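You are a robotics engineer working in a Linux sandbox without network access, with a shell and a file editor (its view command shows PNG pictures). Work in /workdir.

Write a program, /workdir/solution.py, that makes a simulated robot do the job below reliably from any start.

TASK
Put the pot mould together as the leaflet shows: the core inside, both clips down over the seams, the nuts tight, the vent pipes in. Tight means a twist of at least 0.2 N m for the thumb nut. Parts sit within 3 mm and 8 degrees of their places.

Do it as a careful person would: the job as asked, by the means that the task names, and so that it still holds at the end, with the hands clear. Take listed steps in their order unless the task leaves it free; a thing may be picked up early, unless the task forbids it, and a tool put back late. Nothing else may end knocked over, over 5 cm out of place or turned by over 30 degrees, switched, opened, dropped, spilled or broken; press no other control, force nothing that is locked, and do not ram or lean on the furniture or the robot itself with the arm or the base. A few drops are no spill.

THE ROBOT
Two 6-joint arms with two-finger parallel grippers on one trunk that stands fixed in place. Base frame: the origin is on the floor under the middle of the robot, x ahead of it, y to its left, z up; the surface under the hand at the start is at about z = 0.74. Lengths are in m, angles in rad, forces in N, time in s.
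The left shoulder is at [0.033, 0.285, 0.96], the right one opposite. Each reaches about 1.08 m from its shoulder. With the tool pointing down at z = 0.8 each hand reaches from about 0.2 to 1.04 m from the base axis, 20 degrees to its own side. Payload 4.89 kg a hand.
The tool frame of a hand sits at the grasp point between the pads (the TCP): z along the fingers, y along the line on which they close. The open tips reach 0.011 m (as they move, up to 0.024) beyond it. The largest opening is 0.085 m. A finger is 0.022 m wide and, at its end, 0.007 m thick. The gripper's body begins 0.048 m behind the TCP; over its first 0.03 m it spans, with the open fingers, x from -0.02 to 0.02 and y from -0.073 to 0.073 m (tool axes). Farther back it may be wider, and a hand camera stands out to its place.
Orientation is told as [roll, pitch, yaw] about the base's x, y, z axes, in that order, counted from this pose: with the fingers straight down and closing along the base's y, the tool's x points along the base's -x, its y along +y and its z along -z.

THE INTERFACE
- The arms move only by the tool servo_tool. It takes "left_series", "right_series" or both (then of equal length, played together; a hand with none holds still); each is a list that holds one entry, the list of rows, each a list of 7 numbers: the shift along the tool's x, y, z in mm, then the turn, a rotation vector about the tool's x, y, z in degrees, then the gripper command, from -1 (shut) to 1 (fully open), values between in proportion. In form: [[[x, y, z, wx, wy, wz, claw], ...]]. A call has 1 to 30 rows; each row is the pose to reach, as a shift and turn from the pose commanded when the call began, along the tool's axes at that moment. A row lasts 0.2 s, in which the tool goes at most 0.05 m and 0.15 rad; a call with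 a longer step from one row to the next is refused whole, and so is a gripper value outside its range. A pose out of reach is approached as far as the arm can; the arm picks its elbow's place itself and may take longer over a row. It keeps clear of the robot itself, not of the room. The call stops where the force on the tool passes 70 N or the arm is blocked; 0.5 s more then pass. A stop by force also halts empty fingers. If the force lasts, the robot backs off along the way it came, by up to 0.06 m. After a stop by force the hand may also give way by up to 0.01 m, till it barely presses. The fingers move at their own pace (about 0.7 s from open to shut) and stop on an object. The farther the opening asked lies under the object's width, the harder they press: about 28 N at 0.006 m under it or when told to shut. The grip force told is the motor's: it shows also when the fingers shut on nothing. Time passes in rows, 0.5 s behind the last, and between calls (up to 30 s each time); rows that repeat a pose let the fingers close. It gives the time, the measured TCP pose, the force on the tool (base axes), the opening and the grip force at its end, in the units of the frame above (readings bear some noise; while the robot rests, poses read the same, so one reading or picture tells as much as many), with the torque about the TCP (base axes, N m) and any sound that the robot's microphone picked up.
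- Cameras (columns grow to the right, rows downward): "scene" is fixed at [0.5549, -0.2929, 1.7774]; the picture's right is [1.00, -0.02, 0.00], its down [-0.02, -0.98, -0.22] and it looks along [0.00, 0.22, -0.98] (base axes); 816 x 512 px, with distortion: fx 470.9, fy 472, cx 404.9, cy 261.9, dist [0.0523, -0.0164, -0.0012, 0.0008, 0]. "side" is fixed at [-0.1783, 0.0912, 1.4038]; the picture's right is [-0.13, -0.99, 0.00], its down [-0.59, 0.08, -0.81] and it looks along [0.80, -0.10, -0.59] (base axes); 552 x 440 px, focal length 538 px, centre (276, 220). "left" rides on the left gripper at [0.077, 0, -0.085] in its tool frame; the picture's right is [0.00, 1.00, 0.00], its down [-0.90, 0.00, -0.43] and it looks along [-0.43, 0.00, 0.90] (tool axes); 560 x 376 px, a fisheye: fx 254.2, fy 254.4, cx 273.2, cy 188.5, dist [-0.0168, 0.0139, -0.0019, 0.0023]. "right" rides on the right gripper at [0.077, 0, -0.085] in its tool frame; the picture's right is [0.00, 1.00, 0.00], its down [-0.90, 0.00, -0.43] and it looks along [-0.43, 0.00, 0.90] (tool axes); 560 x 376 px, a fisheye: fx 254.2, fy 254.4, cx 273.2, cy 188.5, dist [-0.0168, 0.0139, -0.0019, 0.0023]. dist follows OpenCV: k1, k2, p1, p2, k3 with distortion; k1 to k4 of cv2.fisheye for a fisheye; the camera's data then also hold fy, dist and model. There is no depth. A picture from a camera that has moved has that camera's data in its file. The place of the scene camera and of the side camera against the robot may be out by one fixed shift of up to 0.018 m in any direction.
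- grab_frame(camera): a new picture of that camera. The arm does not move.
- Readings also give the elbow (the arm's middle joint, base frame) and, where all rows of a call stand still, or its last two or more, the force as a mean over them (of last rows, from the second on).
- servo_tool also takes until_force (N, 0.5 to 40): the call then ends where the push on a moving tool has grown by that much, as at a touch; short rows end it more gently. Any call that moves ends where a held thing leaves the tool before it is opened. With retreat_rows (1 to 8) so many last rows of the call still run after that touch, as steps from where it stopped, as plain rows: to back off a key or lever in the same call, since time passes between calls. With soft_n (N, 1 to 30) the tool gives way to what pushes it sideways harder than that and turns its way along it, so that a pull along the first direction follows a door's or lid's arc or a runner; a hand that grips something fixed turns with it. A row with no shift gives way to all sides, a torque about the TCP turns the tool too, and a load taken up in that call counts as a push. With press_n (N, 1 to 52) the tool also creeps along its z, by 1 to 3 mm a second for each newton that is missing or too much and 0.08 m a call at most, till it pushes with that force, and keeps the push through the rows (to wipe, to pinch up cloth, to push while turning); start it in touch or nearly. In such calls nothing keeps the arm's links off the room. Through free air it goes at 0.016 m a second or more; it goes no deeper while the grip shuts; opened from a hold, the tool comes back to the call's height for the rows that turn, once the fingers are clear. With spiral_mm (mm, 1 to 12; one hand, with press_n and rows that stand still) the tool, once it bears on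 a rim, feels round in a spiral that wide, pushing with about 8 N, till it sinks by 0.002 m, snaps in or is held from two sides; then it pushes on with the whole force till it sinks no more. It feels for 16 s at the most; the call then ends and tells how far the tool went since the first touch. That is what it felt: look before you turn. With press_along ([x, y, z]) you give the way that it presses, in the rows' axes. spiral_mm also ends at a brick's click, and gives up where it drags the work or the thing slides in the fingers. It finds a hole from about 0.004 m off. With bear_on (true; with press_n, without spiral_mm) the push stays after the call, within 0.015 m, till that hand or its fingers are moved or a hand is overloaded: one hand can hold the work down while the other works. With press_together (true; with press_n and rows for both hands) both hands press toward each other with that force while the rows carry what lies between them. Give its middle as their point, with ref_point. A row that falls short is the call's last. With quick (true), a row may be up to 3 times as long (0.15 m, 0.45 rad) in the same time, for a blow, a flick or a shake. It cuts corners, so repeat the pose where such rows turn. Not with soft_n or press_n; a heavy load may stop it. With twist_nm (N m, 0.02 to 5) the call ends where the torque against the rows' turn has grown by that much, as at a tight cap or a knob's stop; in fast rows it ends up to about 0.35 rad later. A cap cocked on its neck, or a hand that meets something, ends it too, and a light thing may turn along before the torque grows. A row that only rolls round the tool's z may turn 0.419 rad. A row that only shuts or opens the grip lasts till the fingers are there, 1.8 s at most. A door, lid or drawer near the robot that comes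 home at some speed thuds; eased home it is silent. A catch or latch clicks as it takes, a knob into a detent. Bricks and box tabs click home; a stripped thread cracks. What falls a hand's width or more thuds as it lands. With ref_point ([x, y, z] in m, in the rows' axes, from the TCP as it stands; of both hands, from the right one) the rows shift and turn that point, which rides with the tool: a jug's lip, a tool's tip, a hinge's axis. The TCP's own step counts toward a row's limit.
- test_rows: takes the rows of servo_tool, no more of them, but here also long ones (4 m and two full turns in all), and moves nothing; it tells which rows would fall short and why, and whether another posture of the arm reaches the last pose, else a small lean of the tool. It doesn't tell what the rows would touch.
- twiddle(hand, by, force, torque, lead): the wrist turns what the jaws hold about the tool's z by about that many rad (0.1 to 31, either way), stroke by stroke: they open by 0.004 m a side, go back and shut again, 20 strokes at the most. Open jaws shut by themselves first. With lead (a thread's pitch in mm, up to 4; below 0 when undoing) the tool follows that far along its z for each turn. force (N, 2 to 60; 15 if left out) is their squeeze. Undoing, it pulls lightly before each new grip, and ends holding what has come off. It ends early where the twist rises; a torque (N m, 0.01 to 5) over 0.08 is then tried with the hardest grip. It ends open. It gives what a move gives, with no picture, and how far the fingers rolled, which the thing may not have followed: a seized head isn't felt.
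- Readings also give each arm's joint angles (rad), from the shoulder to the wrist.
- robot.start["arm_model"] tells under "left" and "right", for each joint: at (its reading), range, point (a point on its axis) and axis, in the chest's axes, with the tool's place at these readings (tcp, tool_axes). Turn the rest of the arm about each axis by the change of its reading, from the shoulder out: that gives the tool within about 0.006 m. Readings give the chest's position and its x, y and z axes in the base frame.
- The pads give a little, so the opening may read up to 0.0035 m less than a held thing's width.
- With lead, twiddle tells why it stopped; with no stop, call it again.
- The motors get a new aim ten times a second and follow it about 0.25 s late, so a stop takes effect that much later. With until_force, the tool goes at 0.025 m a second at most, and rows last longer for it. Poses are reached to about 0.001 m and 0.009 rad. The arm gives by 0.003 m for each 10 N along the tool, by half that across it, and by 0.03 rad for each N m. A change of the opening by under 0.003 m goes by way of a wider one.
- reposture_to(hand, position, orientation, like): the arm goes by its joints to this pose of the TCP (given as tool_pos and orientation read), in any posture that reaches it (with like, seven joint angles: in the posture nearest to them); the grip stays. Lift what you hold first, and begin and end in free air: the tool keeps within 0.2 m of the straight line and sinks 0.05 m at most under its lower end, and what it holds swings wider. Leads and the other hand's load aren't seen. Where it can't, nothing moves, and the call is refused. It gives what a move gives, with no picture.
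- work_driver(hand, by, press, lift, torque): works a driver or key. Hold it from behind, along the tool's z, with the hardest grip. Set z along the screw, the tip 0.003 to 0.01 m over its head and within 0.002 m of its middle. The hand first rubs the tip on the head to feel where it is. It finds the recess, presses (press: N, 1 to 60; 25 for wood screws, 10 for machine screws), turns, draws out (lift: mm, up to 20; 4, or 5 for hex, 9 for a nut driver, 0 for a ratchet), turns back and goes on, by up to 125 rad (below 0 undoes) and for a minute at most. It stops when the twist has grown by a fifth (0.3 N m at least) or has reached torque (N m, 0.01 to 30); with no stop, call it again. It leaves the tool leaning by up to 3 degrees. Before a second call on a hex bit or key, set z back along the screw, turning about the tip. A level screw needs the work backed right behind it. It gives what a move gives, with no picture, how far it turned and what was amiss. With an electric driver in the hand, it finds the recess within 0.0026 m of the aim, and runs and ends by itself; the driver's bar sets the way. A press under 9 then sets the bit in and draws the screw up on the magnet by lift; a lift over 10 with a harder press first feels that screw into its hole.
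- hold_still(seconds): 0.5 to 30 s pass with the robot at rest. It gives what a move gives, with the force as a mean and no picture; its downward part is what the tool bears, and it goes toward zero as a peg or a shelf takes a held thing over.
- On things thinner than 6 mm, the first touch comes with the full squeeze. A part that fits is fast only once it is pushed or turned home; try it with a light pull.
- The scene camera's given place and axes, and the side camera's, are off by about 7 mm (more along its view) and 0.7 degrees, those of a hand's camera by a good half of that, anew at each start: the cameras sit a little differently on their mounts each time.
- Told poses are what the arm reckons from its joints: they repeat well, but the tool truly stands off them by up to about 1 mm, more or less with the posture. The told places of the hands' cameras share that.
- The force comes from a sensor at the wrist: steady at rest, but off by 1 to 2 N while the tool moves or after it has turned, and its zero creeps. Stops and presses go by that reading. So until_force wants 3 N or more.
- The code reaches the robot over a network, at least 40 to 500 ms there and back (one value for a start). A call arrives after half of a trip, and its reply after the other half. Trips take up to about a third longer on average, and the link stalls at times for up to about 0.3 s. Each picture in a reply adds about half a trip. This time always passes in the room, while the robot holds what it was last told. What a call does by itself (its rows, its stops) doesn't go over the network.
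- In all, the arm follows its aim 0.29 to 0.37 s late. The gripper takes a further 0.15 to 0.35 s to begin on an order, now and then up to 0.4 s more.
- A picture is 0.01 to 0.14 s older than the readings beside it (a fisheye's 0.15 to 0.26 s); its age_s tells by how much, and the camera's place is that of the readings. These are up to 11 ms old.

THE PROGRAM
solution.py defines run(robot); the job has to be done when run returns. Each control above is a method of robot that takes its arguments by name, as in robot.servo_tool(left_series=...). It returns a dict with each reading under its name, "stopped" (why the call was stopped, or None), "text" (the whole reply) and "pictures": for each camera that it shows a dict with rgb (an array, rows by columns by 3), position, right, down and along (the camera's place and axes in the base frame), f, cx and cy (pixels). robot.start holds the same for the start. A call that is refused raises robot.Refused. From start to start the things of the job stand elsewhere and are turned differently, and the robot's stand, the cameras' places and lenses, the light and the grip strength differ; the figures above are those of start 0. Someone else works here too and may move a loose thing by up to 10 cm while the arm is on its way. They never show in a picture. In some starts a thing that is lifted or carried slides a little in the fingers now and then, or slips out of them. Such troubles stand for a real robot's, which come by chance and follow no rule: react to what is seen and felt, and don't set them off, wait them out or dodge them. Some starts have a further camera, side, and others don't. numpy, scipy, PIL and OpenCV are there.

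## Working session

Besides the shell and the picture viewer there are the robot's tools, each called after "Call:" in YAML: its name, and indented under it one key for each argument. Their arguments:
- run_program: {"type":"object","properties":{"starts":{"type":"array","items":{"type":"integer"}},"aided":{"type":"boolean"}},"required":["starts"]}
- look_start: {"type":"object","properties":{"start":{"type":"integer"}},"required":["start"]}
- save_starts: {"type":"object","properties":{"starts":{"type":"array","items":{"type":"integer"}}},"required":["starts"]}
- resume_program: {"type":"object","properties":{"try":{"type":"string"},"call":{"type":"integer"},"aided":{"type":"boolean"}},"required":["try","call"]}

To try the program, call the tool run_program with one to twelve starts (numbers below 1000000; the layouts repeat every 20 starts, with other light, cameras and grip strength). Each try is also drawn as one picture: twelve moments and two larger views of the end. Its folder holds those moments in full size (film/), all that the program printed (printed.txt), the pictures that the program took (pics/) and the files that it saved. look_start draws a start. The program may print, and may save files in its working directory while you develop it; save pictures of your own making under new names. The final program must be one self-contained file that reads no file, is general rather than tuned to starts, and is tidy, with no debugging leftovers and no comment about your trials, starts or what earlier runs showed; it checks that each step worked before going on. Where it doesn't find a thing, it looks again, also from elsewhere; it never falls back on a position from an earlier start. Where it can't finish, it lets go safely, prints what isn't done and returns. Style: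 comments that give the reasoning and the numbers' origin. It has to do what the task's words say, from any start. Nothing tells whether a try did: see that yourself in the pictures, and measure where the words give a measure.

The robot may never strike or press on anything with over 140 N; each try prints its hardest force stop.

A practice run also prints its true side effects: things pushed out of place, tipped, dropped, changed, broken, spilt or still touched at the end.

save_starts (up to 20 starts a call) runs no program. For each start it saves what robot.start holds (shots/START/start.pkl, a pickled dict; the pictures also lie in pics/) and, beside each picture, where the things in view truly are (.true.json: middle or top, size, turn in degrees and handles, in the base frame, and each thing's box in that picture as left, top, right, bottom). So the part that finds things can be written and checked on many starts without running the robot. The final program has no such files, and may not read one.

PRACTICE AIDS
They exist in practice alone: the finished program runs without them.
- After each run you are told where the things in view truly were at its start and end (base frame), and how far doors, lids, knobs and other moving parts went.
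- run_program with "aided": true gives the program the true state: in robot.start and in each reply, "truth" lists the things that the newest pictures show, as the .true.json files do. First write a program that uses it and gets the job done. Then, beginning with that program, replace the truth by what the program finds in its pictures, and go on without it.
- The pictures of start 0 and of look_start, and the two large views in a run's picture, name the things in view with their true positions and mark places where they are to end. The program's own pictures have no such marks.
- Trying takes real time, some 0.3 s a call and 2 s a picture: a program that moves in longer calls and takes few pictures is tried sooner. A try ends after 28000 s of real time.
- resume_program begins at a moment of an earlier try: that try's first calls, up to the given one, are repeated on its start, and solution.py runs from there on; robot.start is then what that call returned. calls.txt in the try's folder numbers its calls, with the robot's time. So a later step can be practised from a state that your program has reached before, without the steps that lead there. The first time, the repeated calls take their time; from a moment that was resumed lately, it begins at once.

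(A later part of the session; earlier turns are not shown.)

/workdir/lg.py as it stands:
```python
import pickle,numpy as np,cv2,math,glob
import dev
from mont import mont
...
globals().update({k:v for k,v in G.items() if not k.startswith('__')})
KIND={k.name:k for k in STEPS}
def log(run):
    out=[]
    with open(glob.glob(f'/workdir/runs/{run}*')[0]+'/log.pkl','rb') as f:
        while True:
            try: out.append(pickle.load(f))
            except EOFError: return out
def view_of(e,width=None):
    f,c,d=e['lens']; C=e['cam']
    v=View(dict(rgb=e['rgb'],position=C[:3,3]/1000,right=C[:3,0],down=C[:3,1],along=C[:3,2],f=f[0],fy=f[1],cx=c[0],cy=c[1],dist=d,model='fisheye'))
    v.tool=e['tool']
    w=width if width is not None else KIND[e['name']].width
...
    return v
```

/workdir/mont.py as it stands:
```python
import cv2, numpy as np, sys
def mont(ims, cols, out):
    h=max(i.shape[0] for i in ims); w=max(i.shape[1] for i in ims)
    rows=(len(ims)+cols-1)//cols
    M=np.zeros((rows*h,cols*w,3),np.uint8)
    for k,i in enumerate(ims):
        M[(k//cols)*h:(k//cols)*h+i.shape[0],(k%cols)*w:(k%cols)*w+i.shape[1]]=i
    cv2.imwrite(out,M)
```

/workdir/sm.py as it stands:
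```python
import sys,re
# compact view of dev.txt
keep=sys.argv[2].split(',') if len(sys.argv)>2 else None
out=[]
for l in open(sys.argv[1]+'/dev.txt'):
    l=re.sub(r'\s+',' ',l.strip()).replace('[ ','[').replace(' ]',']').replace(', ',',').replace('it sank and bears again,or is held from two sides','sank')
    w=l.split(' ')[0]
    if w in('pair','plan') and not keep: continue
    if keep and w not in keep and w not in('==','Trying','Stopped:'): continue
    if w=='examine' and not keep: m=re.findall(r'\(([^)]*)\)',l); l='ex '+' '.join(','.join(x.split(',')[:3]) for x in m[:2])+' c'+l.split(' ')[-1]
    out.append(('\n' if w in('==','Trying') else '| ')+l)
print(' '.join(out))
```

Call:
run_program:
  starts: [87,70,71,72,73,74,75,76]
  aided: true

```text
start 87: the program ran to its end; ended at 1120 s after 523 calls; force stops 0; side effects: none; picture: runs/015_start87/film.png
truly, at the start (base frame, m): mould base middle [0.362, -0.147, 0.781], turned -8.0 degrees; mould core middle [0.492, -0.011, 0.759], turned -17.0 degrees; mould half middle [0.336, 0.122, 0.765], turned -13.0 degrees; seam clip middle [0.525, -0.116, 0.76], turned -10.0 degrees; mould half middle [0.474, 0.124, 0.765], turned -18.0 degrees; seam clip middle [0.573, 0.077, 0.76], turned 36.0 degrees; pouring plate middle [0.587, -0.405, 0.755], turned -4.0 degrees; vent pipe middle [0.452, -0.287, 0.778], turned 64.0 degrees; vent pipe middle [0.427, -0.337, 0.778], turned 64.0 degrees; thumb nut middle [0.334, -0.369, 0.747], turned 153.0 degrees; thumb nut middle [0.561, -0.173, 0.747], turned 143.0 degrees; pipe rack middle [0.439, -0.312, 0.75], turned -116.0 degrees; leaflet middle [0.727, -0.067, 0.873], turned -82.0 degrees; teal mailer left lid wing middle [0.532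, -0.64, 0.741], turned to 0.0 degrees (shut 90.0, open 0.0); teal mailer left inner wall middle [0.357, -0.551, 0.741], turned to 0.0 degrees (shut 90.0, open 0.0); teal mailer left back ear middle [0.444, -0.63, 0.741], turned to 0.0 degrees (shut 90.0, open 0.0)
truly, at the end (base frame, m): mould base middle [0.362, -0.147, 0.781], turned -8.0 degrees; mould core middle [0.362, -0.147, 0.777], turned -3.0 degrees; mould half middle [0.326, -0.142, 0.779], turned 172.0 degrees; seam clip middle [0.354, -0.202, 0.774], turned 172.0 degrees; mould half middle [0.398, -0.152, 0.779], turned -8.0 degrees; seam clip middle [0.37, -0.09, 0.774], turned -8.0 degrees; pouring plate middle [0.361, -0.147, 0.819], turned -7.0 degrees; vent pipe middle [0.357, -0.176, 0.83], turned 52.0 degrees; vent pipe middle [0.365, -0.117, 0.83], turned 52.0 degrees; thumb nut middle [0.302, -0.139, 0.827], turned 174.0 degrees; thumb nut middle [0.421, -0.154, 0.827], turned 94.0 degrees; teal mailer left front ear middle [0.271, -0.63, 0.741], turned to -0.0 degrees (shut 90.0, open 0.0); teal mailer left wall top middle [0.357, -0.585, 0.741], turned to 0.0 degrees (shut 90.0, open 0.0); teal mailer left outer wall middle [0.357, -0.62, 0.741], turned to 0.0 degrees (shut 90.0, open 0.0); teal mailer left inner wall middle [0.357, -0.551, 0.741], turned to 0.0 degrees (shut 90.0, open 0.0); teal mailer front wall middle [0.27, -0.75, 0.741], turned to 0.0 degrees (shut 90.0, open 0.0)
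truly, parts that move: teal mailer left lid wing turns from 90 (shut) to 0 (open) degrees: 0 at the start, 0 to 0 on the way, 0 at the end; teal mailer left inner wall turns from 90 (shut) to 0 (open) degrees: 0 at the start, 0 to 0 on the way, 0 at the end; teal mailer left back ear turns from 90 (shut) to 0 (open) degrees: 0 at the start, 0 to 0 on the way, 0 at the end; teal mailer left wall top turns from 90 (shut) to 0 (open) degrees: 0 at the start, 0 to 0 on the way, 0 at the end; teal mailer left front ear turns from 90 (shut) to 0 (open) degrees: -0 at the start, -0 to -0 on the way, -0 at the end; teal mailer left outer wall turns from 90 (shut) to 0 (open) degrees: 0 at the start, 0 to 0 on the way, 0 at the end; teal mailer front wall turns from 90 (shut) to 0 (open) degrees: 0 at the start, 0 to 0 on the way, 0 at the end
Trying again: the part slipped out of the fingers.
Trying again: the part slipped out of the fingers.

start 70: the program ran to its end; ended at 2768 s after 1092 calls; force stops 0; side effects: none; picture: runs/015_start70/film.png
truly, at the start (base frame, m): mould base middle [0.562, 0.019, 0.781], turned -88.0 degrees; mould core middle [0.381, 0.108, 0.759], turned 78.0 degrees; mould half middle [0.389, 0.255, 0.765], turned -9.0 degrees; seam clip middle [0.403, -0.007, 0.76], turned 102.0 degrees; mould half middle [0.55, 0.321, 0.765], turned 150.0 degrees; seam clip middle [0.351, 0.041, 0.76], turned -89.0 degrees; pouring plate middle [0.597, -0.246, 0.755], turned -69.0 degrees; vent pipe middle [0.46, -0.148, 0.778], turned 102.0 degrees; vent pipe middle [0.472, -0.203, 0.778], turned 102.0 degrees; thumb nut middle [0.358, -0.138, 0.747], turned 12.0 degrees; thumb nut middle [0.463, -0.271, 0.747], turned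 172.0 degrees; teal mailer left lid wing middle [0.632, -0.49, 0.741], turned to 0.0 degrees (shut 90.0, open 0.0); teal mailer left back ear middle [0.544, -0.48, 0.741], turned to 0.0 degrees (shut 90.0, open 0.0); leaflet middle [0.79, 0.066, 0.873], turned -91.0 degrees; pipe rack middle [0.466, -0.176, 0.75], turned -78.0 degrees; teal mailer left inner wall middle [0.457, -0.401, 0.741], turned to 0.0 degrees (shut 90.0, open 0.0)
truly, at the end (base frame, m): mould base middle [0.562, 0.019, 0.781], turned -88.0 degrees; mould core middle [0.562, 0.02, 0.777], turned 49.0 degrees; mould half middle [0.563, -0.016, 0.779], turned -89.0 degrees; seam clip middle [0.619, 0.021, 0.774], turned -88.0 degrees; mould half middle [0.561, 0.056, 0.779], turned 91.0 degrees; seam clip middle [0.505, 0.018, 0.774], turned 91.0 degrees; pouring plate middle [0.563, 0.02, 0.819], turned -88.0 degrees; vent pipe middle [0.593, 0.021, 0.83], turned 106.0 degrees; vent pipe middle [0.533, 0.019, 0.83], turned 106.0 degrees; thumb nut middle [0.56, 0.079, 0.827], turned 172.0 degrees; thumb nut middle [0.564, -0.04, 0.827], turned 57.0 degrees; teal mailer front wall middle [0.369, -0.6, 0.741], turned to 0.0 degrees (shut 90.0, open 0.0); teal mailer right front ear middle [0.371, -0.72, 0.741], turned to -0.0 degrees (shut 90.0, open 0.0); teal mailer left front ear middle [0.371, -0.48, 0.741], turned to -0.0 degrees (shut 90.0, open 0.0); teal mailer middle [0.457, -0.6, 0.741], turned -90.0 degrees; teal mailer right outer wall middle [0.457, -0.73, 0.741], turned to -0.0 degrees (shut 90.0, open 0.0)
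truly, parts that move: teal mailer left lid wing turns from 90 (shut) to 0 (open) degrees: 0 at the start, 0 to 0 on the way, 0 at the end; teal mailer left back ear turns from 90 (shut) to 0 (open) degrees: 0 at the start, 0 to 0 on the way, 0 at the end; teal mailer left inner wall turns from 90 (shut) to 0 (open) degrees: 0 at the start, 0 to 0 on the way, 0 at the end; teal mailer left wall top turns from 90 (shut) to 0 (open) degrees: 0 at the start, 0 to 0 on the way, 0 at the end; teal mailer front wall turns from 90 (shut) to 0 (open) degrees: 0 at the start, 0 to 0 on the way, 0 at the end; teal mailer right front ear turns from 90 (shut) to 0 (open) degrees: -0 at the start, -0 to -0 on the way, -0 at the end; teal mailer left front ear turns from 90 (shut) to 0 (open) degrees: -0 at the start, -0 to -0 on the way, -0 at the end; teal mailer right outer wall turns from 90 (shut) to 0 (open) degrees: -0 at the start, -0 to -0 on the way, -0 at the end
t close on the half.
Trying again: the fingers met something on their way to the clip.
Trying again: the fingers met something on their way to the clip.
Trying again: the fingers met something on their way to the clip.
Trying again: the fingers met something on their way to the clip.
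Trying again: the nut lies where the fingers cannot take it.
Trying again: the nut lies where the fingers cannot take it.
Trying again: the nut lies where the fingers cannot take it.
Trying again: the nut is stuck.

start 71: the program ran to its end; ended at 1212 s after 560 calls; force stops 0; side effects: none; picture: runs/015_start71/film.png
truly, at the start (base frame, m): mould base middle [0.401, 0.037, 0.781], turned -88.0 degrees; mould core middle [0.435, 0.172, 0.759], turned 6.0 degrees; mould half middle [0.326, 0.327, 0.765], turned -61.0 degrees; seam clip middle [0.558, 0.09, 0.76], turned 45.0 degrees; mould half middle [0.503, 0.295, 0.765], turned 139.0 degrees; seam clip middle [0.328, 0.226, 0.76], turned -109.0 degrees; pouring plate middle [0.574, -0.229, 0.755], turned -61.0 degrees; vent pipe middle [0.302, -0.121, 0.778], turned 59.0 degrees; vent pipe middle [0.273, -0.169, 0.778], turned 59.0 degrees; thumb nut middle [0.267, 0.101, 0.747], turned -140.0 degrees; thumb nut middle [0.24, 0.028, 0.747], turned 154.0 degrees; leaflet middle [0.7, 0.088, 0.873], turned -94.0 degrees; pipe rack middle [0.287, -0.145, 0.75], turned -121.0 degrees; teal mailer left lid wing middle [0.532, -0.49, 0.741], turned to 0.0 degrees (shut 90.0, open 0.0); teal mailer left inner wall middle [0.357, -0.401, 0.741], turned to 0.0 degrees (shut 90.0, open 0.0); teal mailer left back ear middle [0.444, -0.48, 0.741], turned to 0.0 degrees (shut 90.0, open 0.0)
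truly, at the end (base frame, m): mould base middle [0.401, 0.037, 0.781], turned -88.0 degrees; mould core middle [0.4, 0.038, 0.777], turned -21.0 degrees; mould half middle [0.402, 0.001, 0.779], turned -89.0 degrees; seam clip middle [0.458, 0.039, 0.774], turned -90.0 degrees; mould half middle [0.399, 0.074, 0.779], turned 91.0 degrees; seam clip middle [0.343, 0.036, 0.774], turned 91.0 degrees; pouring plate middle [0.4, 0.038, 0.819], turned -88.0 degrees; vent pipe middle [0.43, 0.039, 0.83], turned 54.0 degrees; vent pipe middle [0.37, 0.036, 0.83], turned 58.0 degrees; thumb nut middle [0.398, 0.097, 0.827], turned 134.0 degrees; thumb nut middle [0.403, -0.022, 0.827], turned -40.0 degrees; teal mailer front wall middle [0.269, -0.6, 0.741], turned to 0.0 degrees (shut 90.0, open 0.0); teal mailer middle [0.357, -0.6, 0.741], turned -90.0 degrees; teal mailer left front ear middle [0.271, -0.48, 0.741], turned to -0.0 degrees (shut 90.0, open 0.0); teal mailer right front ear middle [0.271, -0.72, 0.741], turned to -0.0 degrees (shut 90.0, open 0.0); teal mailer left outer wall middle [0.357, -0.47, 0.741], turned to 0.0 degrees (shut 90.0, open 0.0)
truly, parts that move: teal mailer left lid wing turns from 90 (shut) to 0 (open) degrees: 0 at the start, 0 to 0 on the way, 0 at the end; teal mailer left inner wall turns from 90 (shut) to 0 (open) degrees: 0 at the start, 0 to 0 on the way, 0 at the end; teal mailer left back ear turns from 90 (shut) to 0 (open) degrees: 0 at the start, 0 to 0 on the way, 0 at the end; teal mailer front wall turns from 90 (shut) to 0 (open) degrees: 0 at the start, 0 to 0 on the way, 0 at the end; teal mailer left front ear turns from 90 (shut) to 0 (open) degrees: -0 at the start, -0 to -0 on the way, -0 at the end; teal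 mailer left outer wall turns from 90 (shut) to 0 (open) degrees: 0 at the start, 0 to 0 on the way, 0 at the end; teal mailer right outer wall turns from 90 (shut) to 0 (open) degrees: -0 at the start, -0 to -0 on the way, -0 at the end; teal mailer right front ear turns from 90 (shut) to 0 (open) degrees: -0 at the start, -0 to -0 on the way, -0 at the end
Trying again: the pipe does not stand as it seemed to.

start 72: the program ran to its end; ended at 957 s after 378 calls; force stops 0; side effects: none; picture: runs/015_start72/film.png
truly, at the start (base frame, m): mould base middle [0.514, 0.091, 0.781], turned 80.0 degrees; mould core middle [0.405, 0.253, 0.759], turned 70.0 degrees; mould half middle [0.359, 0.384, 0.765], turned -15.0 degrees; seam clip middle [0.549, 0.307, 0.76], turned 0.0 degrees; mould half middle [0.534, 0.391, 0.765], turned 81.0 degrees; seam clip middle [0.34, 0.157, 0.76], turned -131.0 degrees; pouring plate middle [0.557, -0.231, 0.755], turned 20.0 degrees; vent pipe middle [0.353, -0.021, 0.778], turned 63.0 degrees; vent pipe middle [0.328, -0.071, 0.778], turned 63.0 degrees; thumb nut middle [0.61, -0.082, 0.747], turned 173.0 degrees; thumb nut middle [0.34, 0.095, 0.747], turned 140.0 degrees; pipe rack middle [0.34, -0.046, 0.75], turned -117.0 degrees; leaflet middle [0.76, 0.151, 0.873], turned -88.0 degrees; teal mailer left inner wall middle [0.407, -0.351, 0.741], turned to 0.0 degrees (shut 90.0, open 0.0)
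truly, at the end (base frame, m): mould base middle [0.513, 0.091, 0.781], turned 80.0 degrees; mould core middle [0.513, 0.091, 0.777], turned 90.0 degrees; mould half middle [0.519, 0.127, 0.779], turned 80.0 degrees; seam clip middle [0.457, 0.1, 0.774], turned 81.0 degrees; mould half middle [0.507, 0.055, 0.779], turned -99.0 degrees; seam clip middle [0.568, 0.082, 0.774], turned -100.0 degrees; pouring plate middle [0.513, 0.09, 0.819], turned 80.0 degrees; vent pipe middle [0.542, 0.085, 0.83], turned 65.0 degrees; vent pipe middle [0.483, 0.096, 0.83], turned 103.0 degrees; thumb nut middle [0.503, 0.032, 0.827], turned -113.0 degrees; thumb nut middle [0.524, 0.15, 0.827], turned -142.0 degrees; teal mailer front wall middle [0.319, -0.55, 0.741], turned to 0.0 degrees (shut 90.0, open 0.0); teal mailer right front ear middle [0.32, -0.67, 0.741], turned to -0.0 degrees (shut 90.0, open 0.0); teal mailer middle [0.407, -0.55, 0.741], turned -90.0 degrees; teal mailer right outer wall middle [0.407, -0.68, 0.741], turned to -0.0 degrees (shut 90.0, open 0.0); teal mailer right wall top middle [0.407, -0.715, 0.741], turned to 0.0 degrees (shut 90.0, open 0.0)
truly, parts that move: teal mailer left inner wall turns from 90 (shut) to 0 (open) degrees: 0 at the start, 0 to 0 on the way, 0 at the end; teal mailer front wall turns from 90 (shut) to 0 (open) degrees: 0 at the start, 0 to 0 on the way, 0 at the end; teal mailer right front ear turns from 90 (shut) to 0 (open) degrees: -0 at the start, -0 to -0 on the way, -0 at the end; teal mailer right outer wall turns from 90 (shut) to 0 (open) degrees: -0 at the start, -0 to -0 on the way, -0 at the end; teal mailer right wall top turns from 90 (shut) to 0 (open) degrees: 0 at the start, 0 to 0 on the way, 0 at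 the end; teal mailer left wall top turns from 90 (shut) to 0 (open) degrees: 0 at the start, 0 to 0 on the way, 0 at the end; teal mailer left back ear turns from 90 (shut) to 0 (open) degrees: 0 at the start, 0 to 0 on the way, 0 at the end; teal mailer left outer wall turns from 90 (shut) to 0 (open) degrees: 0 at the start, 0 to 0 on the way, 0 at the end
Trying again: the right hand did not arrive: it fell short.

start 73: the program ran to its end; ended at 1045 s after 523 calls; force stops 0; side effects: none; picture: runs/015_start73/film.png
truly, at the start (base frame, m): mould base middle [0.401, 0.008, 0.781], turned 95.0 degrees; mould core middle [0.543, 0.158, 0.759], turned -23.0 degrees; mould half middle [0.392, 0.182, 0.765], turned -80.0 degrees; seam clip middle [0.293, 0.233, 0.76], turned 114.0 degrees; mould half middle [0.385, 0.309, 0.765], turned -77.0 degrees; seam clip middle [0.291, 0.147, 0.76], turned -51.0 degrees; pouring plate middle [0.56, -0.203, 0.755], turned 93.0 degrees; vent pipe middle [0.43, -0.157, 0.778], turned 91.0 degrees; vent pipe middle [0.431, -0.213, 0.778], turned 91.0 degrees; thumb nut middle [0.287, -0.015, 0.747], turned -10.0 degrees; thumb nut middle [0.294, -0.16, 0.747], turned -92.0 degrees; teal mailer left lid wing middle [0.582, -0.49, 0.741], turned to 0.0 degrees (shut 90.0, open 0.0); teal mailer left back ear middle [0.494, -0.48, 0.741], turned to 0.0 degrees (shut 90.0, open 0.0); pipe rack middle [0.43, -0.185, 0.75], turned -89.0 degrees; teal mailer left inner wall middle [0.407, -0.401, 0.741], turned to 0.0 degrees (shut 90.0, open 0.0); leaflet middle [0.841, -0.6, 0.873], turned -90.0 degrees
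truly, at the end (base frame, m): mould base middle [0.402, 0.008, 0.781], turned 95.0 degrees; mould core middle [0.401, 0.009, 0.777], turned -48.0 degrees; mould half middle [0.404, -0.028, 0.779], turned -85.0 degrees; seam clip middle [0.457, 0.013, 0.774], turned -85.0 degrees; mould half middle [0.398, 0.044, 0.779], turned 95.0 degrees; seam clip middle [0.345, 0.003, 0.774], turned -85.0 degrees; pouring plate middle [0.402, 0.009, 0.819], turned 95.0 degrees; vent pipe middle [0.373, 0.006, 0.83], turned 95.0 degrees; vent pipe middle [0.432, 0.011, 0.83], turned 95.0 degrees; thumb nut middle [0.407, -0.052, 0.827], turned -95.0 degrees; thumb nut middle [0.396, 0.068, 0.827], turned -177.0 degrees; teal mailer front wall middle [0.319, -0.6, 0.741], turned to 0.0 degrees (shut 90.0, open 0.0); teal mailer left front ear middle [0.321, -0.48, 0.741], turned to -0.0 degrees (shut 90.0, open 0.0); teal mailer right front ear middle [0.321, -0.72, 0.741], turned to -0.0 degrees (shut 90.0, open 0.0); teal mailer middle [0.407, -0.6, 0.741], turned -90.0 degrees; teal mailer left outer wall middle [0.407, -0.47, 0.741], turned to 0.0 degrees (shut 90.0, open 0.0)
truly, parts that move: teal mailer left lid wing turns from 90 (shut) to 0 (open) degrees: 0 at the start, 0 to 0 on the way, 0 at the end; teal mailer left back ear turns from 90 (shut) to 0 (open) degrees: 0 at the start, 0 to 0 on the way, 0 at the end; teal mailer left inner wall turns from 90 (shut) to 0 (open) degrees: 0 at the start, 0 to 0 on the way, 0 at the end; teal mailer front wall turns from 90 (shut) to 0 (open) degrees: 0 at the start, 0 to 0 on the way, 0 at the end; teal mailer right front ear turns from 90 (shut) to 0 (open) degrees: -0 at the start, -0 to -0 on the way, -0 at the end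; teal mailer left front ear turns from 90 (shut) to 0 (open) degrees: -0 at the start, -0 to -0 on the way, -0 at the end; teal mailer right outer wall turns from 90 (shut) to 0 (open) degrees: -0 at the start, -0 to -0 on the way, -0 at the end; teal mailer left wall top turns from 90 (shut) to 0 (open) degrees: 0 at the start, 0 to 0 on the way, 0 at the end

start 74: the program ran to its end; ended at 1392 s after 574 calls; force stops 0; side effects: none; picture: runs/015_start74/film.png
truly, at the start (base frame, m): mould base middle [0.509, 0.009, 0.781], turned -88.0 degrees; mould core middle [0.364, 0.068, 0.759], turned -81.0 degrees; mould half middle [0.416, 0.253, 0.765], turned -118.0 degrees; seam clip middle [0.587, 0.152, 0.76], turned 63.0 degrees; mould half middle [0.668, 0.309, 0.765], turned 119.0 degrees; seam clip middle [0.399, -0.104, 0.76], turned -66.0 degrees; pouring plate middle [0.613, -0.197, 0.755], turned 84.0 degrees; vent pipe middle [0.428, -0.162, 0.778], turned 97.0 degrees; vent pipe middle [0.435, -0.218, 0.778], turned 97.0 degrees; thumb nut middle [0.359, -0.029, 0.747], turned -84.0 degrees; thumb nut middle [0.441, -0.277, 0.747], turned -67.0 degrees; pipe rack middle [0.431, -0.19, 0.75], turned -83.0 degrees; leaflet middle [0.832, -0.01, 0.873], turned -86.0 degrees; teal mailer left inner wall middle [0.457, -0.451, 0.741], turned to 0.0 degrees (shut 90.0, open 0.0); teal mailer left wall top middle [0.457, -0.485, 0.741], turned to 0.0 degrees (shut 90.0, open 0.0)
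truly, at the end (base frame, m): mould base middle [0.508, 0.011, 0.781], turned -89.0 degrees; mould core middle [0.507, 0.011, 0.777], turned -123.0 degrees; mould half middle [0.507, 0.047, 0.779], turned 90.0 degrees; seam clip middle [0.452, 0.011, 0.774], turned 90.0 degrees; mould half middle [0.508, -0.025, 0.779], turned -89.0 degrees; seam clip middle [0.563, 0.012, 0.774], turned -89.0 degrees; pouring plate middle [0.508, 0.011, 0.819], turned -89.0 degrees; vent pipe middle [0.478, 0.011, 0.83], turned 91.0 degrees; vent pipe middle [0.538, 0.011, 0.83], turned 91.0 degrees; thumb nut middle [0.508, -0.049, 0.827], turned -172.0 degrees; thumb nut middle [0.507, 0.071, 0.827], turned -111.0 degrees; teal mailer front wall middle [0.369, -0.65, 0.741], turned to 0.0 degrees (shut 90.0, open 0.0); teal mailer left front ear middle [0.37, -0.53, 0.741], turned to -0.0 degrees (shut 90.0, open 0.0); teal mailer middle [0.457, -0.65, 0.741], turned -90.0 degrees; teal mailer right front ear middle [0.37, -0.77, 0.741], turned to -0.0 degrees (shut 90.0, open 0.0); teal mailer left outer wall middle [0.457, -0.52, 0.741], turned to 0.0 degrees (shut 90.0, open 0.0)
truly, parts that move: teal mailer left inner wall turns from 90 (shut) to 0 (open) degrees: 0 at the start, 0 to 0 on the way, 0 at the end; teal mailer left wall top turns from 90 (shut) to 0 (open) degrees: 0 at the start, 0 to 0 on the way, 0 at the end; teal mailer front wall turns from 90 (shut) to 0 (open) degrees: 0 at the start, 0 to 0 on the way, 0 at the end; teal mailer left front ear turns from 90 (shut) to 0 (open) degrees: -0 at the start, -0 to -0 on the way, -0 at the end; teal mailer right front ear turns from 90 (shut) to 0 (open) degrees: -0 at the start, -0 to -0 on the way, -0 at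 the end; teal mailer left outer wall turns from 90 (shut) to 0 (open) degrees: 0 at the start, 0 to 0 on the way, 0 at the end; teal mailer left back ear turns from 90 (shut) to 0 (open) degrees: 0 at the start, 0 to 0 on the way, 0 at the end
Trying again: the part slipped out of the fingers.
Trying again: the part slipped out of the fingers.
Trying again: the clip is stuck.
Trying again: the clip is stuck.

start 75: the program ran to its end; ended at 816 s after 368 calls; force stops 0; side effects: none; picture: runs/015_start75/film.png
truly, at the start (base frame, m): mould base middle [0.589, -0.093, 0.781], turned -83.0 degrees; mould core middle [0.419, -0.169, 0.759], turned 122.0 degrees; mould half middle [0.449, 0.126, 0.765], turned -75.0 degrees; seam clip middle [0.592, -0.258, 0.76], turned -79.0 degrees; mould half middle [0.618, 0.165, 0.765], turned 98.0 degrees; seam clip middle [0.434, 0.212, 0.76], turned -10.0 degrees; pouring plate middle [0.657, -0.384, 0.755], turned 110.0 degrees; vent pipe middle [0.507, -0.309, 0.778], turned 86.0 degrees; vent pipe middle [0.504, -0.364, 0.778], turned 86.0 degrees; thumb nut middle [0.45, 0.01, 0.747], turned -64.0 degrees; thumb nut middle [0.427, -0.31, 0.747], turned -136.0 degrees; pipe rack middle [0.506, -0.336, 0.75], turned -94.0 degrees; teal mailer left inner wall middle [0.507, -0.551, 0.741], turned to 0.0 degrees (shut 90.0, open 0.0); teal mailer left wall top middle [0.507, -0.585, 0.741], turned to 0.0 degrees (shut 90.0, open 0.0); teal mailer left outer wall middle [0.507, -0.62, 0.741], turned to 0.0 degrees (shut 90.0, open 0.0); teal mailer left back ear middle [0.594, -0.63, 0.741], turned to 0.0 degrees (shut 90.0, open 0.0)
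truly, at the end (base frame, m): mould base middle [0.59, -0.093, 0.781], turned -83.0 degrees; mould core middle [0.59, -0.093, 0.777], turned 98.0 degrees; mould half middle [0.585, -0.057, 0.779], turned 97.0 degrees; seam clip middle [0.645, -0.086, 0.774], turned -83.0 degrees; mould half middle [0.594, -0.129, 0.779], turned -83.0 degrees; seam clip middle [0.533, -0.099, 0.774], turned 97.0 degrees; pouring plate middle [0.591, -0.093, 0.819], turned 97.0 degrees; vent pipe middle [0.561, -0.097, 0.83], turned 97.0 degrees; vent pipe middle [0.621, -0.09, 0.83], turned 97.0 degrees; thumb nut middle [0.582, -0.034, 0.827], turned -144.0 degrees; thumb nut middle [0.597, -0.152, 0.827], turned 140.0 degrees; teal mailer left front ear middle [0.421, -0.63, 0.741], turned to -0.0 degrees (shut 90.0, open 0.0); teal mailer front wall middle [0.42, -0.75, 0.741], turned to 0.0 degrees (shut 90.0, open 0.0); teal mailer left wall top middle [0.507, -0.585, 0.741], turned to 0.0 degrees (shut 90.0, open 0.0); teal mailer left outer wall middle [0.507, -0.62, 0.741], turned to 0.0 degrees (shut 90.0, open 0.0); teal mailer left inner wall middle [0.507, -0.551, 0.741], turned to 0.0 degrees (shut 90.0, open 0.0)
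truly, parts that move: teal mailer left inner wall turns from 90 (shut) to 0 (open) degrees: 0 at the start, 0 to 0 on the way, 0 at the end; teal mailer left wall top turns from 90 (shut) to 0 (open) degrees: 0 at the start, 0 to 0 on the way, 0 at the end; teal mailer left outer wall turns from 90 (shut) to 0 (open) degrees: 0 at the start, 0 to 0 on the way, 0 at the end; teal mailer left back ear turns from 90 (shut) to 0 (open) degrees: 0 at the start, 0 to 0 on the way, 0 at the end; teal mailer left front ear turns from 90 (shut) to 0 (open) degrees: -0 at the start, -0 to -0 on the way, -0 at the end; teal mailer front wall turns from 90 (shut) to 0 (open) degrees: 0 at the start, 0 to 0 on the way, 0 at the end; teal mailer left lid wing turns from 90 (shut) to 0 (open) degrees: 0 at the start, 0 to 0 on the way, 0 at the end
Trying again: the half does not stand as it seemed to.

start 76: the program ran to its end; ended at 1003 s after 426 calls; force stops 0; side effects: none; picture: runs/015_start76/film.png
truly, at the start (base frame, m): mould base middle [0.368, -0.008, 0.781], turned 58.0 degrees; mould core middle [0.323, 0.24, 0.759], turned 94.0 degrees; mould half middle [0.607, 0.017, 0.765], turned -179.0 degrees; seam clip middle [0.462, 0.183, 0.76], turned -9.0 degrees; mould half middle [0.546, 0.281, 0.765], turned -35.0 degrees; seam clip middle [0.611, -0.106, 0.76], turned -107.0 degrees; pouring plate middle [0.567, -0.331, 0.755], turned -176.0 degrees; vent pipe middle [0.535, -0.087, 0.778], turned 89.0 degrees; vent pipe middle [0.534, -0.143, 0.778], turned 89.0 degrees; thumb nut middle [0.416, -0.244, 0.747], turned -130.0 degrees; thumb nut middle [0.349, -0.189, 0.747], turned 139.0 degrees; leaflet middle [0.787, 0.023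, 0.873], turned -96.0 degrees; teal mailer left inner wall middle [0.407, -0.451, 0.741], turned to 0.0 degrees (shut 90.0, open 0.0); pipe rack middle [0.534, -0.115, 0.75], turned -91.0 degrees; teal mailer left wall top middle [0.407, -0.485, 0.741], turned to 0.0 degrees (shut 90.0, open 0.0); teal mailer left back ear middle [0.494, -0.53, 0.741], turned to 0.0 degrees (shut 90.0, open 0.0)
truly, at the end (base frame, m): mould base middle [0.368, -0.008, 0.781], turned 58.0 degrees; mould core middle [0.368, -0.008, 0.777], turned 93.0 degrees; mould half middle [0.349, -0.039, 0.779], turned -121.0 degrees; seam clip middle [0.319, 0.021, 0.774], turned 59.0 degrees; mould half middle [0.387, 0.023, 0.779], turned 59.0 degrees; seam clip middle [0.416, -0.038, 0.774], turned -120.0 degrees; pouring plate middle [0.369, -0.008, 0.819], turned -122.0 degrees; vent pipe middle [0.395, -0.024, 0.83], turned 88.0 degrees; vent pipe middle [0.344, 0.007, 0.83], turned 88.0 degrees; thumb nut middle [0.337, -0.059, 0.827], turned -134.0 degrees; thumb nut middle [0.4, 0.043, 0.827], turned -172.0 degrees; teal mailer front wall middle [0.32, -0.65, 0.741], turned to 0.0 degrees (shut 90.0, open 0.0); teal mailer left front ear middle [0.321, -0.53, 0.741], turned to -0.0 degrees (shut 90.0, open 0.0); teal mailer middle [0.407, -0.65, 0.741], turned -90.0 degrees; teal mailer left outer wall middle [0.407, -0.52, 0.741], turned to 0.0 degrees (shut 90.0, open 0.0); teal mailer left wall top middle [0.407, -0.485, 0.741], turned to 0.0 degrees (shut 90.0, open 0.0)
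truly, parts that move: teal mailer left inner wall turns from 90 (shut) to 0 (open) degrees: 0 at the start, 0 to 0 on the way, 0 at the end; teal mailer left wall top turns from 90 (shut) to 0 (open) degrees: 0 at the start, 0 to 0 on the way, 0 at the end; teal mailer left back ear turns from 90 (shut) to 0 (open) degrees: 0 at the start, 0 to 0 on the way, 0 at the end; teal mailer left lid wing turns from 90 (shut) to 0 (open) degrees: 0 at the start, 0 to 0 on the way, 0 at the end; teal mailer front wall turns from 90 (shut) to 0 (open) degrees: 0 at the start, 0 to 0 on the way, 0 at the end; teal mailer left front ear turns from 90 (shut) to 0 (open) degrees: -0 at the start, -0 to -0 on the way, -0 at the end; teal mailer left outer wall turns from 90 (shut) to 0 (open) degrees: 0 at the start, 0 to 0 on the way, 0 at the end
Trying again: the fingers met something on their way to the nut.
Trying again: the fingers met something on their way to the nut.
```

```bash
cd /workdir; python3 sm.py runs/015_start70 INJECT,lies,move,short | cut -c1-420
```

```text
== core t 64 
== half t 110 | INJECT 0.46 [203.4 -3.7 24.] 
Trying again: injected drop. 
== half t 138 | lies [(5.73,0.85,180),(5.63,0.86,0),(5.62,0.86,0)] [533.9 253.6 764.5] | move left seat [58. 0. 38.] 20 leans 0 0 
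Trying again: the fingers did not close on the half. 
== half t 197 | lies [(5.91,0.89,180),(5.82,0.89,0),(5.82,0.89,0)] [468.4 191.1 764.6] | move left seat [58. 0. 38.] 20 leans 0 0 
== half t 280 | INJECT 0.44 [91.4 201.7 64.] 
Trying again: injected drop. 
== half t 311 | lies [(5.86,0.87,180),(5.79,0.87,0),(1.94,0.32,7)] [387.6 87.1 764.6] | move left seat [58. 0. 38.] 20 leans 0 0 
== clip t 499 | lies [(4.22,0.71,180),(2.38,0.42,3),(1.99,0.35,138)] [382.7 13.1 759.9] | move left seat [0. 0. 32.] 21.5 leans 0 0 
Trying again: the fingers met something on their way to the clip. 
== clip t 589 | lies [(1.79,0.32,95),(1.72,0.31,47),(1.72,0.31,113)] [389.4 6.6 758.2] | lies [(4.16,0.7,0),(2.19,0.4,172),(1.84,0.35,92)] [382.8 13.2 760.] | move left seat [0. 0. 32.] 21.5 leans 0 0 
Trying again: the fingers met something on their way to the clip. 
== clip t 671 | lies [(4.41,0.74,0),(2.84,0.5,178),(1.84,0.33,48)] [382.8 12.8 760.] | move left seat [0. 0. 32.] 21.5 leans 0 0 
Trying again: the fingers met something on their way to the clip. 
== clip t 735 | lies [(4.55,0.76,0),(3.27,0.58,180),(1.98,0.35,49)] [382.8 12.8 759.7] | move left seat [0. 0. 32.] 21.5 leans 0 0 
Trying again: the fingers met something on their way to the clip. 
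== clip t 792 | lies [(4.03,0.68,1),(3.07,0.55,180),(1.98,0.36,49)] [382.8 13. 759.9] | move left (array([555. ,199.5,740.]),0) [-0. 0. 28.] 14.8 leans 0 0 
== clip t 865 | lies [(3.93,0.66,1),(1.83,0.34,172)] [554.3 199.3 759.9] | move left seat [0. 0. 32.] 21.5 leans 0 0 | INJECT 0.65 [111.2 67.1 38.] 
Trying again: injected drop. 
== clip t 930 | lies [(4.7,0.78,179),(2.91,0.51,1)] [492.5 130.1 759.9] | move left seat [0. 0. 32.] 21.5 leans 0 0 
== clip t 1006 | INJECT 0.62 [-48.6 74. 66.2] 
Trying again: injected drop. 
== clip t 1047 | lies [(4.0,0.82,90),(3.67,0.77,90)] [453. -28.4 750.4] | move left (array([405.6,-8. ,740.]),0) [-21.5 0. 36.4] 14.8 leans 37 52 
== clip t 1118 | lies [(4.63,0.79,0),(3.36,0.6,179)] [404.7 -8. 759.9] | move left seat [0. 0. 32.] 21.5 leans 0 0 
== plate t 1200 
== nut t 1247 | INJECT 0.89 [-85.1 55.7 99.6] 
Trying again: injected drop. 
== nut t 1280 | lies [(4.04,0.75,180),(3.28,0.67,2)] [531.2 -63.4 761.7] 
Trying again: the nut lies where the fingers cannot take it. 
== nut t 1333 | lies [(4.1,0.79,179),(3.38,0.73,1)] [530.7 -63.2 761.7] 
Trying again: the nut lies where the fingers cannot take it. 
== nut t 1385 | lies [(4.05,0.76,179),(3.28,0.68,1)] [531.3 -63.3 761.7] 
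Trying again: the nut lies where the fingers cannot take it. 
== nut t 1437 | lies [(4.06,0.77,179),(3.45,0.74,0)] [530.7 -63.1 761.8] | move left (array([549.8,252.5,753.]),90) [-10.3 0. -12.3] 26 leans 31 60 
== nut t 1520 | lies [(4.09,0.77,90),(2.19,0.44,88)] [556.3 258.5 753.3] | move left (array([552.6,259.4,740.]),0) [15.8 -0. 25.7] 26 leans 30 60 
== nut t 1588 | lies [(4.32,0.85,1),(4.3,0.84,0),(4.04,0.79,3)] [552.9 259.6 747.] | move left seat [0. 0. 26.5] 26 leans 0 0 
== nut t 1666 | lies [(0.29,0.23,129),(0.25,0.21,61),(0.23,0.19,123)] [729.2 -30.7 787.9] | lies [(0.15,0.08,67),(0.14,0.08,114),(0.14,0.1,72)] [733.9 45.2 787.3] | lies [(0.08,0.05,116),(0.07,0.05,67),(0.07,0.05,77)] [675.4 -59.3 784.2] | lies [(0.14,0.09,116),(0.14,0.09,39),(0.12,0.07,143)] [762.6 81.1 848.1] | lies [(0.44,0.23,87),(0.32,0.16,122),(0.3,0.16,104)] [492.2 -2.3 791.5] | lies [(0.25,0.15,85),(0.22,0.15
Trying again: the nut is stuck. 
== nut t 2062 | lies [(0.31,0.23,58),(0.3,0.22,111),(0.3,0.22,115)] [740.1 -28.2 781.] | lies [(0.13,0.08,141),(0.13,0.08,25),(0.12,0.08,98)] [752.4 87.5 809.7] | lies [(0.29,0.19,85),(0.27,0.19,115),(0.26,0.2,135)] [766.6 -30.3 790.8] | lies [(0.32,0.24,66),(0.3,0.23,109),(0.29,0.23,45)] [755.7 -28.5 781.6] | lies [(0.53,0.28,99),(0.47,0.27,62),(0.46,0.28,111)] [778. -97.2 782.8] | lies [(0.39,0.24,107),(0.37,0.25,5
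== pipe t 2656 
== pipe t 2702
```

```bash
cd /workdir && for s in 72 74 76 71; do echo "#### $s"; python3 sm.py runs/015_start$s INJECT,lies,move,short | grep -B1 -A1 "^Trying" | grep -v "injected drop" | cut -c1-420; done; cat tr.py
```

```text
#### 72
== half t 184 | INJECT 0.41 [86.7 -142.7 63.8] 
== half t 219 | lies [(5.94,0.91,180),(5.94,0.91,180),(5.81,0.9,0)] [608.3 194.8 765.] | move left seat [58. 0. 38.] 20 leans 0 0 
--
== plate t 409 | INJECT 0.99 [-10.3 -11.8 106.6] 
== plate t 455 | lies [(5.68,0.79,13),(5.68,0.79,13),(5.66,0.78,13)] [531. 80.1 827.7] | move right seat [0. 0. 34.] 36 leans 13 0 
--
== pipe t 697 | INJECT 0.42 [-180.8 88.3 44.] 
== pipe t 742 | lies [(4.6,0.93,90),(3.84,0.82,90)] [395. -96.5 745.8] | move right seat [22.2 0. 35.6] 11.6 leans 30 60 | short ['right hand out of reach,approached as far as the arm can: row 4 (row 4: the arm would meet the other arm; short by 0.01 m and 0.0 rad)'] 
Trying again: the right hand did not arrive: it fell short. | short ['right hand out of reach,approached as far as the arm can: row 1 (row 1: the arm would meet the other arm; short by 0.015 m and 0.0 rad)'] 
== pipe t 839 | lies [(4.11,0.86,1),(3.53,0.7,179)] [482.4 97. 829.8] 
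#### 74
== core t 68 | INJECT 0.77 [18. 40.8 82.7] 
== core t 104 | lies [(4.9,0.88,5),(2.97,0.55,171)] [462.5 27.4 776.6] | move left seat [0. 0. 30.] 52.5 leans 5 0 
--
== half t 254 | INJECT 0.36 [95.1 -225.4 23.9] 
== half t 288 | lies [(5.7,0.9,180),(5.69,0.9,180),(5.64,0.89,0)] [692.3 122.4 764.9] | move left seat [58. 0. 38.] 20 leans 0 0 
== clip t 412 | INJECT 0.65 [117.3 51.7 38.] 
== clip t 447 | lies [(4.9,0.81,1),(2.18,0.39,175)] [451.5 125.6 760.8] | move left seat [0. 0. 32.] 21.5 leans 0 0 
Trying again: the part slipped out of the fingers. 
== clip t 520 | lies [(3.7,0.72,90),(2.09,0.47,89)] [457.6 150. 750.6] | move left (array([433.8,204.1,740.]),0) [17.6 0. 25.5] 14.8 leans 30 60 
Trying again: the part slipped out of the fingers. 
== clip t 606 | lies [(4.29,0.8,90),(4.07,0.76,90)] [396.5 213.2 751.1] | move left (array([603.6,189.1,780.]),180) [15.5 0. 10.1] 14.8 leans 45 45 
--
== clip t 776 | INJECT 0.54 [-71.7 83.4 38.] 
== clip t 815 | lies [(4.73,0.8,1),(1.93,0.39,171)] [426.2 -64.9 759.9] | move right seat [0. 0. 32.] 21.5 leans 0 0 
Trying again: the clip is stuck. 
== clip t 886 | lies [(5.12,0.86,0),(2.03,0.39,172)] [424. -65.2 760.2] | move right seat [0. 0. 32.] 21.5 leans 0 0 
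Trying again: the clip is stuck. 
== clip t 956 | lies [(5.13,0.86,1),(2.08,0.4,171)] [423.4 -67.3 760.1] | move right (array([363.2,67.4,740.]),0) [-0. 0. 37.8] 21.5 leans 0 0 
#### 76
== half t 162 | INJECT 0.4 [110.4 -144.7 43.9] 
== half t 191 | lies [(5.78,0.85,180),(5.76,0.85,180),(5.58,0.85,0)] [515.3 -4.2 765.1] | move left seat [58. 0. 38.] 20 leans 0 0 
--
== nut t 444 | INJECT 0.9 [-72.9 -18.3 106.9] 
== nut t 481 | lies [(4.41,0.79,180),(3.88,0.77,2),(1.73,0.33,106)] [331.3 -180.6 747.9] | move right (array([407.7,-190.1,753.]),90) [-13.8 0. -10.2] 26 leans 53 38 
Trying again: the fingers met something on their way to the nut. 
== nut t 557 | lies [(4.41,0.78,179),(3.72,0.74,1),(2.81,0.55,38)] [331.4 -180.4 747.8] | move right (array([417. ,-237.6,753.]),90) [-10.3 0. -12.3] 26 leans 31 60 
Trying again: the fingers met something on their way to the nut. 
== nut t 626 | lies [(4.45,0.79,179),(3.77,0.74,2),(2.31,0.45,76)] [331.2 -180.4 747.9] | move right (array([417. ,-237.6,753.]),90) [-10.3 0. -12.3] 26 leans 31 60 
#### 71
== half t 152 | INJECT 0.62 [136. -48.8 63.9] 
== half t 182 | lies [(5.68,0.83,168),(5.66,0.83,168),(5.63,0.83,12)] [432.2 157.7 772.2] | move left seat [58. 0. 38.] 20 leans 12 0 
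--
== clip t 352 | INJECT 0.6 [85.7 61.2 51.4] 
== clip t 380 | lies [(4.3,0.86,91),(4.29,0.86,91),(3.07,0.57,89)] [333.5 145.2 747.1] | move left (array([538.1,88.3,747.4]),90) [-0. 20.8 20.] 21.5 leans 2 0 
--
== nut t 713 | INJECT 0.95 [-59. 20.4 106.7] 
== nut t 743 | lies [(4.13,0.81,180),(3.35,0.74,1)] [361.1 -32.9 761.9] | move left (array([483.7,235. ,753.]),90) [10.3 -0. -12.3] 26 leans 30 60 
--
== pipe t 959 | INJECT 0.51 [-109.9 88.1 43.8] 
== pipe t 992 | lies [(4.26,0.9,0),(3.59,0.71,180)] [316.2 -75.9 766.] | move right seat [0. 0. 57.] 12 leans 0 0 
== pipe t 1073 
Trying again: the pipe does not stand as it seemed to. 
== pipe t 1109 | lies [(3.78,0.85,18),(3.17,0.74,162)] [306.7 -118.1 779.] | move right seat [0. 0. 57.] 12 leans 18 0
import sys,re
from lg import *
NAME={'mould core':'core','mould half':'half','seam clip':'clip','pouring plate':'plate','thumb nut':'nut','vent pipe':'pipe'}
for run in sys.argv[1:]:
    L=log(run); seen=[]
    for e in L:
        for t in e['truth'] or []:
            if t['name'] in NAME and 'tilt' in t: seen.append((NAME[t['name']],np.array(t['centre'])*1000,t['tilt']))
    for l in open(glob.glob(f'/workdir/runs/{run}*')[0]+'/dev.txt'):
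        if l.startswith('=='): k=l.split()[1]; tm=l.split()[-1]
        if l.startswith('   lies'):
            m=re.findall(r'\(([^)]*)\)',l); p=np.array(l.split('[')[-1].strip()[:-1].split(),float)
            d,t=min((round(float(np.linalg.norm(c-p)),1),t) for n,c,t in seen if n==k)
            print(k,tm,m[0].split(', ')[1:],'true',t,'d',d,end=' | ')
    print()
```

```bash
cd /workdir && awk '/== nut t 1666/{f=1} /== pipe t 2656/{f=0} f' runs/015_start70/dev.txt | cut -c1-130 | sed 's/  */ /g' | awk '{printf "%s |", $0} /lies|==|Trying/{print ""}' | cut -c1-420; cat lg.py; cat pv.py
```

```text
== nut t 1666 |
 high base 0.69 1777 | high base 0.74 1916 | high base 0.68 1718 | high base 0.74 1930 | high base 0.67 1717 | high base 0.74 1927 | high base 0.66 1937 | peak [721.6 -41.9 774. ] 0.29 | peak [725.6 42.1 794. ] 0.16 | peak [697.6 -33.9 802. ] 0.15 | peak [749.6 74.1 850. ] 0.15 | lies [(0.29, 0.23, 129), (0.25, 0.21, 61), (0.23, 0.19, 123)] [729.2 -30.7 787.9] |
 lies [(0.15, 0.08, 67), (0.14, 0.08, 114), (0.14, 0.1, 72)] [733.9 45.2 787.3] |
 base [0. 1.5] 0.58 2139 | lies [(0.08, 0.05, 116), (0.07, 0.05, 67), (0.07, 0.05, 77)] [675.4 -59.3 784.2] |
 lies [(0.14, 0.09, 116), (0.14, 0.09, 39), (0.12, 0.07, 143)] [762.6 81.1 848.1] |
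 high base 0.71 1850 | peak [489.7 19.6 810. ] 0.14 | peak [ 133.7 -228.4 842. ] 0.11 | base [ 0.3 -1.2] 0.68 1871 | lies [(0.44, 0.23, 87), (0.32, 0.16, 122), (0.3, 0.16, 104)] [492.2 -2.3 791.5] |
 high base 0.75 1165 | peak [452. 46.3 846. ] 0.49 | peak [180. 510.3 754. ] 0.37 | peak [436. 66.3 866. ] 0.28 | peak [220. 486.3 770. ] 0.21 | base [-0.4 -0.4] 0.71 1810 | lies [(0.25, 0.15, 85), (0.22, 0.15, 120), (0.21, 0.12, 93)] [481.5 32.3 867.2] |
 base [-0.4 -0.4] 0.71 1729 | lies [(0.2, 0.19, 63), (0.18, 0.16, 97), (0.16, 0.14, 34)] [462.7 41.8 872.4] |
 high base 0.82 2029 | peak [597.2 85.6 782. ] 0.61 | peak [617.2 69.6 762. ] 0.4 | peak [577.2 101.6 814. ] 0.37 | peak [589.2 61.6 762. ] 0.35 | base [0. 1.] 0.66 1644 | lies [(0.43, 0.3, 64), (0.36, 0.28, 111), (0.3, 0.25, 80)] [591.8 59.1 760.6] |
 base [ 0.2 -0.2] 0.68 1600 | lies [(0.35, 0.25, 56), (0.32, 0.19, 71), (0.32, 0.24, 56)] [608.9 45.1 761.7] |
 base [-0.1 -0.2] 0.64 1783 | lies [(3.65, 0.77, 6), (1.81, 0.37, 126), (1.77, 0.36, 101)] [560.1 79.8 826.5] |
 plan [3.0, 3.0] | move left seat [ 0. 0. 26.5] 26 leans 6 0 | held [-1.1 0.8 26.9] 0.64 w 27.2 |Trying again: the nut is stuck. |
== nut t 2062 |
 base [-0.1 0.1] 0.68 1808 | peak [737. -35.9 782. ] 0.11 | lies [(0.31, 0.23, 58), (0.3, 0.22, 111), (0.3, 0.22, 115)] [740.1 -28.2 781. ] |
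 high base 0.61 2147 | peak [753. 96.1 810. ] 0.16 | peak [749. -31.9 778. ] 0.13 | lies [(0.13, 0.08, 141), (0.13, 0.08, 25), (0.12, 0.08, 98)] [752.4 87.5 809.7] |
 lies [(0.29, 0.19, 85), (0.27, 0.19, 115), (0.26, 0.2, 135)] [766.6 -30.3 790.8] |
 high base 0.64 2074 | high base 0.73 2005 | high base 0.69 1700 | high base 0.74 1920 | high base 0.67 1724 | high base 0.75 1917 | high base 0.67 1932 | peak [753.2 -33.7 790. ] 0.29 | peak [761.2 -93.7 786. ] 0.24 | peak [777.2 -41.7 766. ] 0.21 | peak [765.2 90.3 810. ] 0.15 | lies [(0.32, 0.24, 66), (0.3, 0.23, 109), (0.29, 0.23, 45)] [755.7 -28.5 781.6] |
 lies [(0.53, 0.28, 99), (0.47, 0.27, 62), (0.46, 0.28, 111)] [778. -97.2 782.8] |
 lies [(0.39, 0.24, 107), (0.37, 0.25, 57), (0.37, 0.25, 93)] [797.6 -27.6 768.2] |
 lies [(0.17, 0.1, 114), (0.16, 0.09, 99), (0.14, 0.1, 113)] [783.7 92.6 808.5] |
 high base 0.71 1852 | high base 0.77 1158 | peak [451.2 46.3 846. ] 0.46 | peak [179.2 514.3 754. ] 0.45 | peak [503.2 46.3 862. ] 0.4 | peak [435.2 66.3 866. ] 0.23 | base [ 0.4 -0.6] 0.69 1813 | lies [(0.32, 0.2, 84), (0.27, 0.19, 58), (0.23, 0.16, 118)] [473.6 23.7 847.9] |
 base [-0.1 -0.1] 0.67 1884 | lies [(0.24, 0.15, 61), (0.23, 0.15, 84), (0.23, 0.16, 123)] [501.4 18.9 855.5] |
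 base [-0.1 -0.1] 0.71 1718 | lies [(0.21, 0.18, 93), (0.18, 0.15, 77), (0.18, 0.15, 92)] [467.3 42.3 868.4] |
 high base 0.8 2030 | peak [589.4 93.5 802. ] 0.61 | peak [609.4 77.5 766. ] 0.68 | peak [617.4 53.5 762. ] 0.46 | peak [589.4 61.5 762. ] 0.41 | base [-0. 0.8] 0.68 1759 | lies [(0.22, 0.17, 31), (0.2, 0.17, 31), (0.2, 0.16, 157)] [579.5 86.1 791.1] |
 base [0.3 0.1] 0.64 1602 | lies [(0.34, 0.19, 104), (0.32, 0.2, 39), (0.31, 0.2, 18)] [607.5 50.8 759.8] |
 base [-0.1 0.1] 0.68 1598 | lies [(0.2, 0.11, 49), (0.18, 0.11, 43), (0.13, 0.11, 105)] [595.3 29.5 769.8] |
 base [ 0.1 -0.4] 0.65 1772 | lies [(0.42, 0.27, 75), (0.38, 0.29, 90), (0.37, 0.26, 105)] [585.1 66.4 762.2] |
 high base 0.63 2144 | examine [ 462.7 -270.9 747.5] [0.74] 1.0 | lies [(4.19, 0.82, 1), (4.18, 0.82, 2), (4.11, 0.8, 2)] [ 463.1 -271.2 747.7] |
 plan [5.5, 5.5] | move right seat [ 0. 0. 26.5] 26 leans 0 0 | held [-0.1 0.4 26.6] 0.73 w 26.7 | in hand [ 0.2 -0. 0.1] 1.3 0.8 | base [0.5 0.5] 0.58 1280 | down [-0.4 -0.1 0.9] | base [-0.1 -0.3] 0.62 1206 | after [-0.7 -0.2 -0. -0. ] 0.71 0.9 |
import pickle,numpy as np,cv2,math,glob
import dev
from mont import mont
G=dev.load('a_geom','b_shape','c_models','d_view','e_arm','f_find','f_fall','f_plan')
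globals().update({k:v for k,v in G.items() if not k.startswith('__')})
KIND={k.name:k for k in STEPS}
def log(run):
    out=[]
    with open(glob.glob(f'/workdir/runs/{run}*')[0]+'/log.pkl','rb') as f:
        while True:
            try: out.append(pickle.load(f))
            except EOFError: return out
def view_of(e,width=None):
    f,c,d=e['lens']; C=e['cam']
    v=View(dict(rgb=e['rgb'],position=C[:3,3]/1000,right=C[:3,0],down=C[:3,1],along=C[:3,2],f=f[0],fy=f[1],cx=c[0],cy=c[1],dist=d,model='fisheye'))
    v.tool=e['tool']
    w=width if width is not None else KIND[e['name']].width
    v.opening=w; v.screens=[(Box(low-(1,0,1),high+(1,0,1)),v.tool) for low,high in finger_boxes(w)]
    return v
import sys,glob,cv2
from mont import mont
# pv.py out cols run:call run:call ...  (first picture at or after the call; t<sec> picks by time; +n further pictures)
ims=[]
for a in sys.argv[3:]:
    run,c=a.split(':'); n=1
    if '+' in c: c,n=c.split('+'); n=int(n)
    d=glob.glob(f'runs/{run}*')[0]
    if c[0]=='t': c=next(l.split()[0] for l in open(d+'/calls.txt') if l[0].isdigit() and float(l.split()[1])>=float(c[1:]))
    fs=sorted((int(f.split('/')[-1].split('_')[0]),f) for f in glob.glob(d+'/pics/*.png'))
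    for k,f in [x for x in fs if x[0]>=int(c)][:n]:
        im=cv2.imread(f); im=cv2.resize(im,(560,376),interpolation=cv2.INTER_AREA) if im.shape[1]>560 else im
        cv2.putText(im,f'{run}:{k}',(4,14),0,.5,(0,255,255),1); ims.append(im)
mont(ims,int(sys.argv[2]),f'v/{sys.argv[1]}.png')
```

```bash
cd /workdir && python3 pv.py a 3 015_start70:t1666+9
```

```text
(no output)
```

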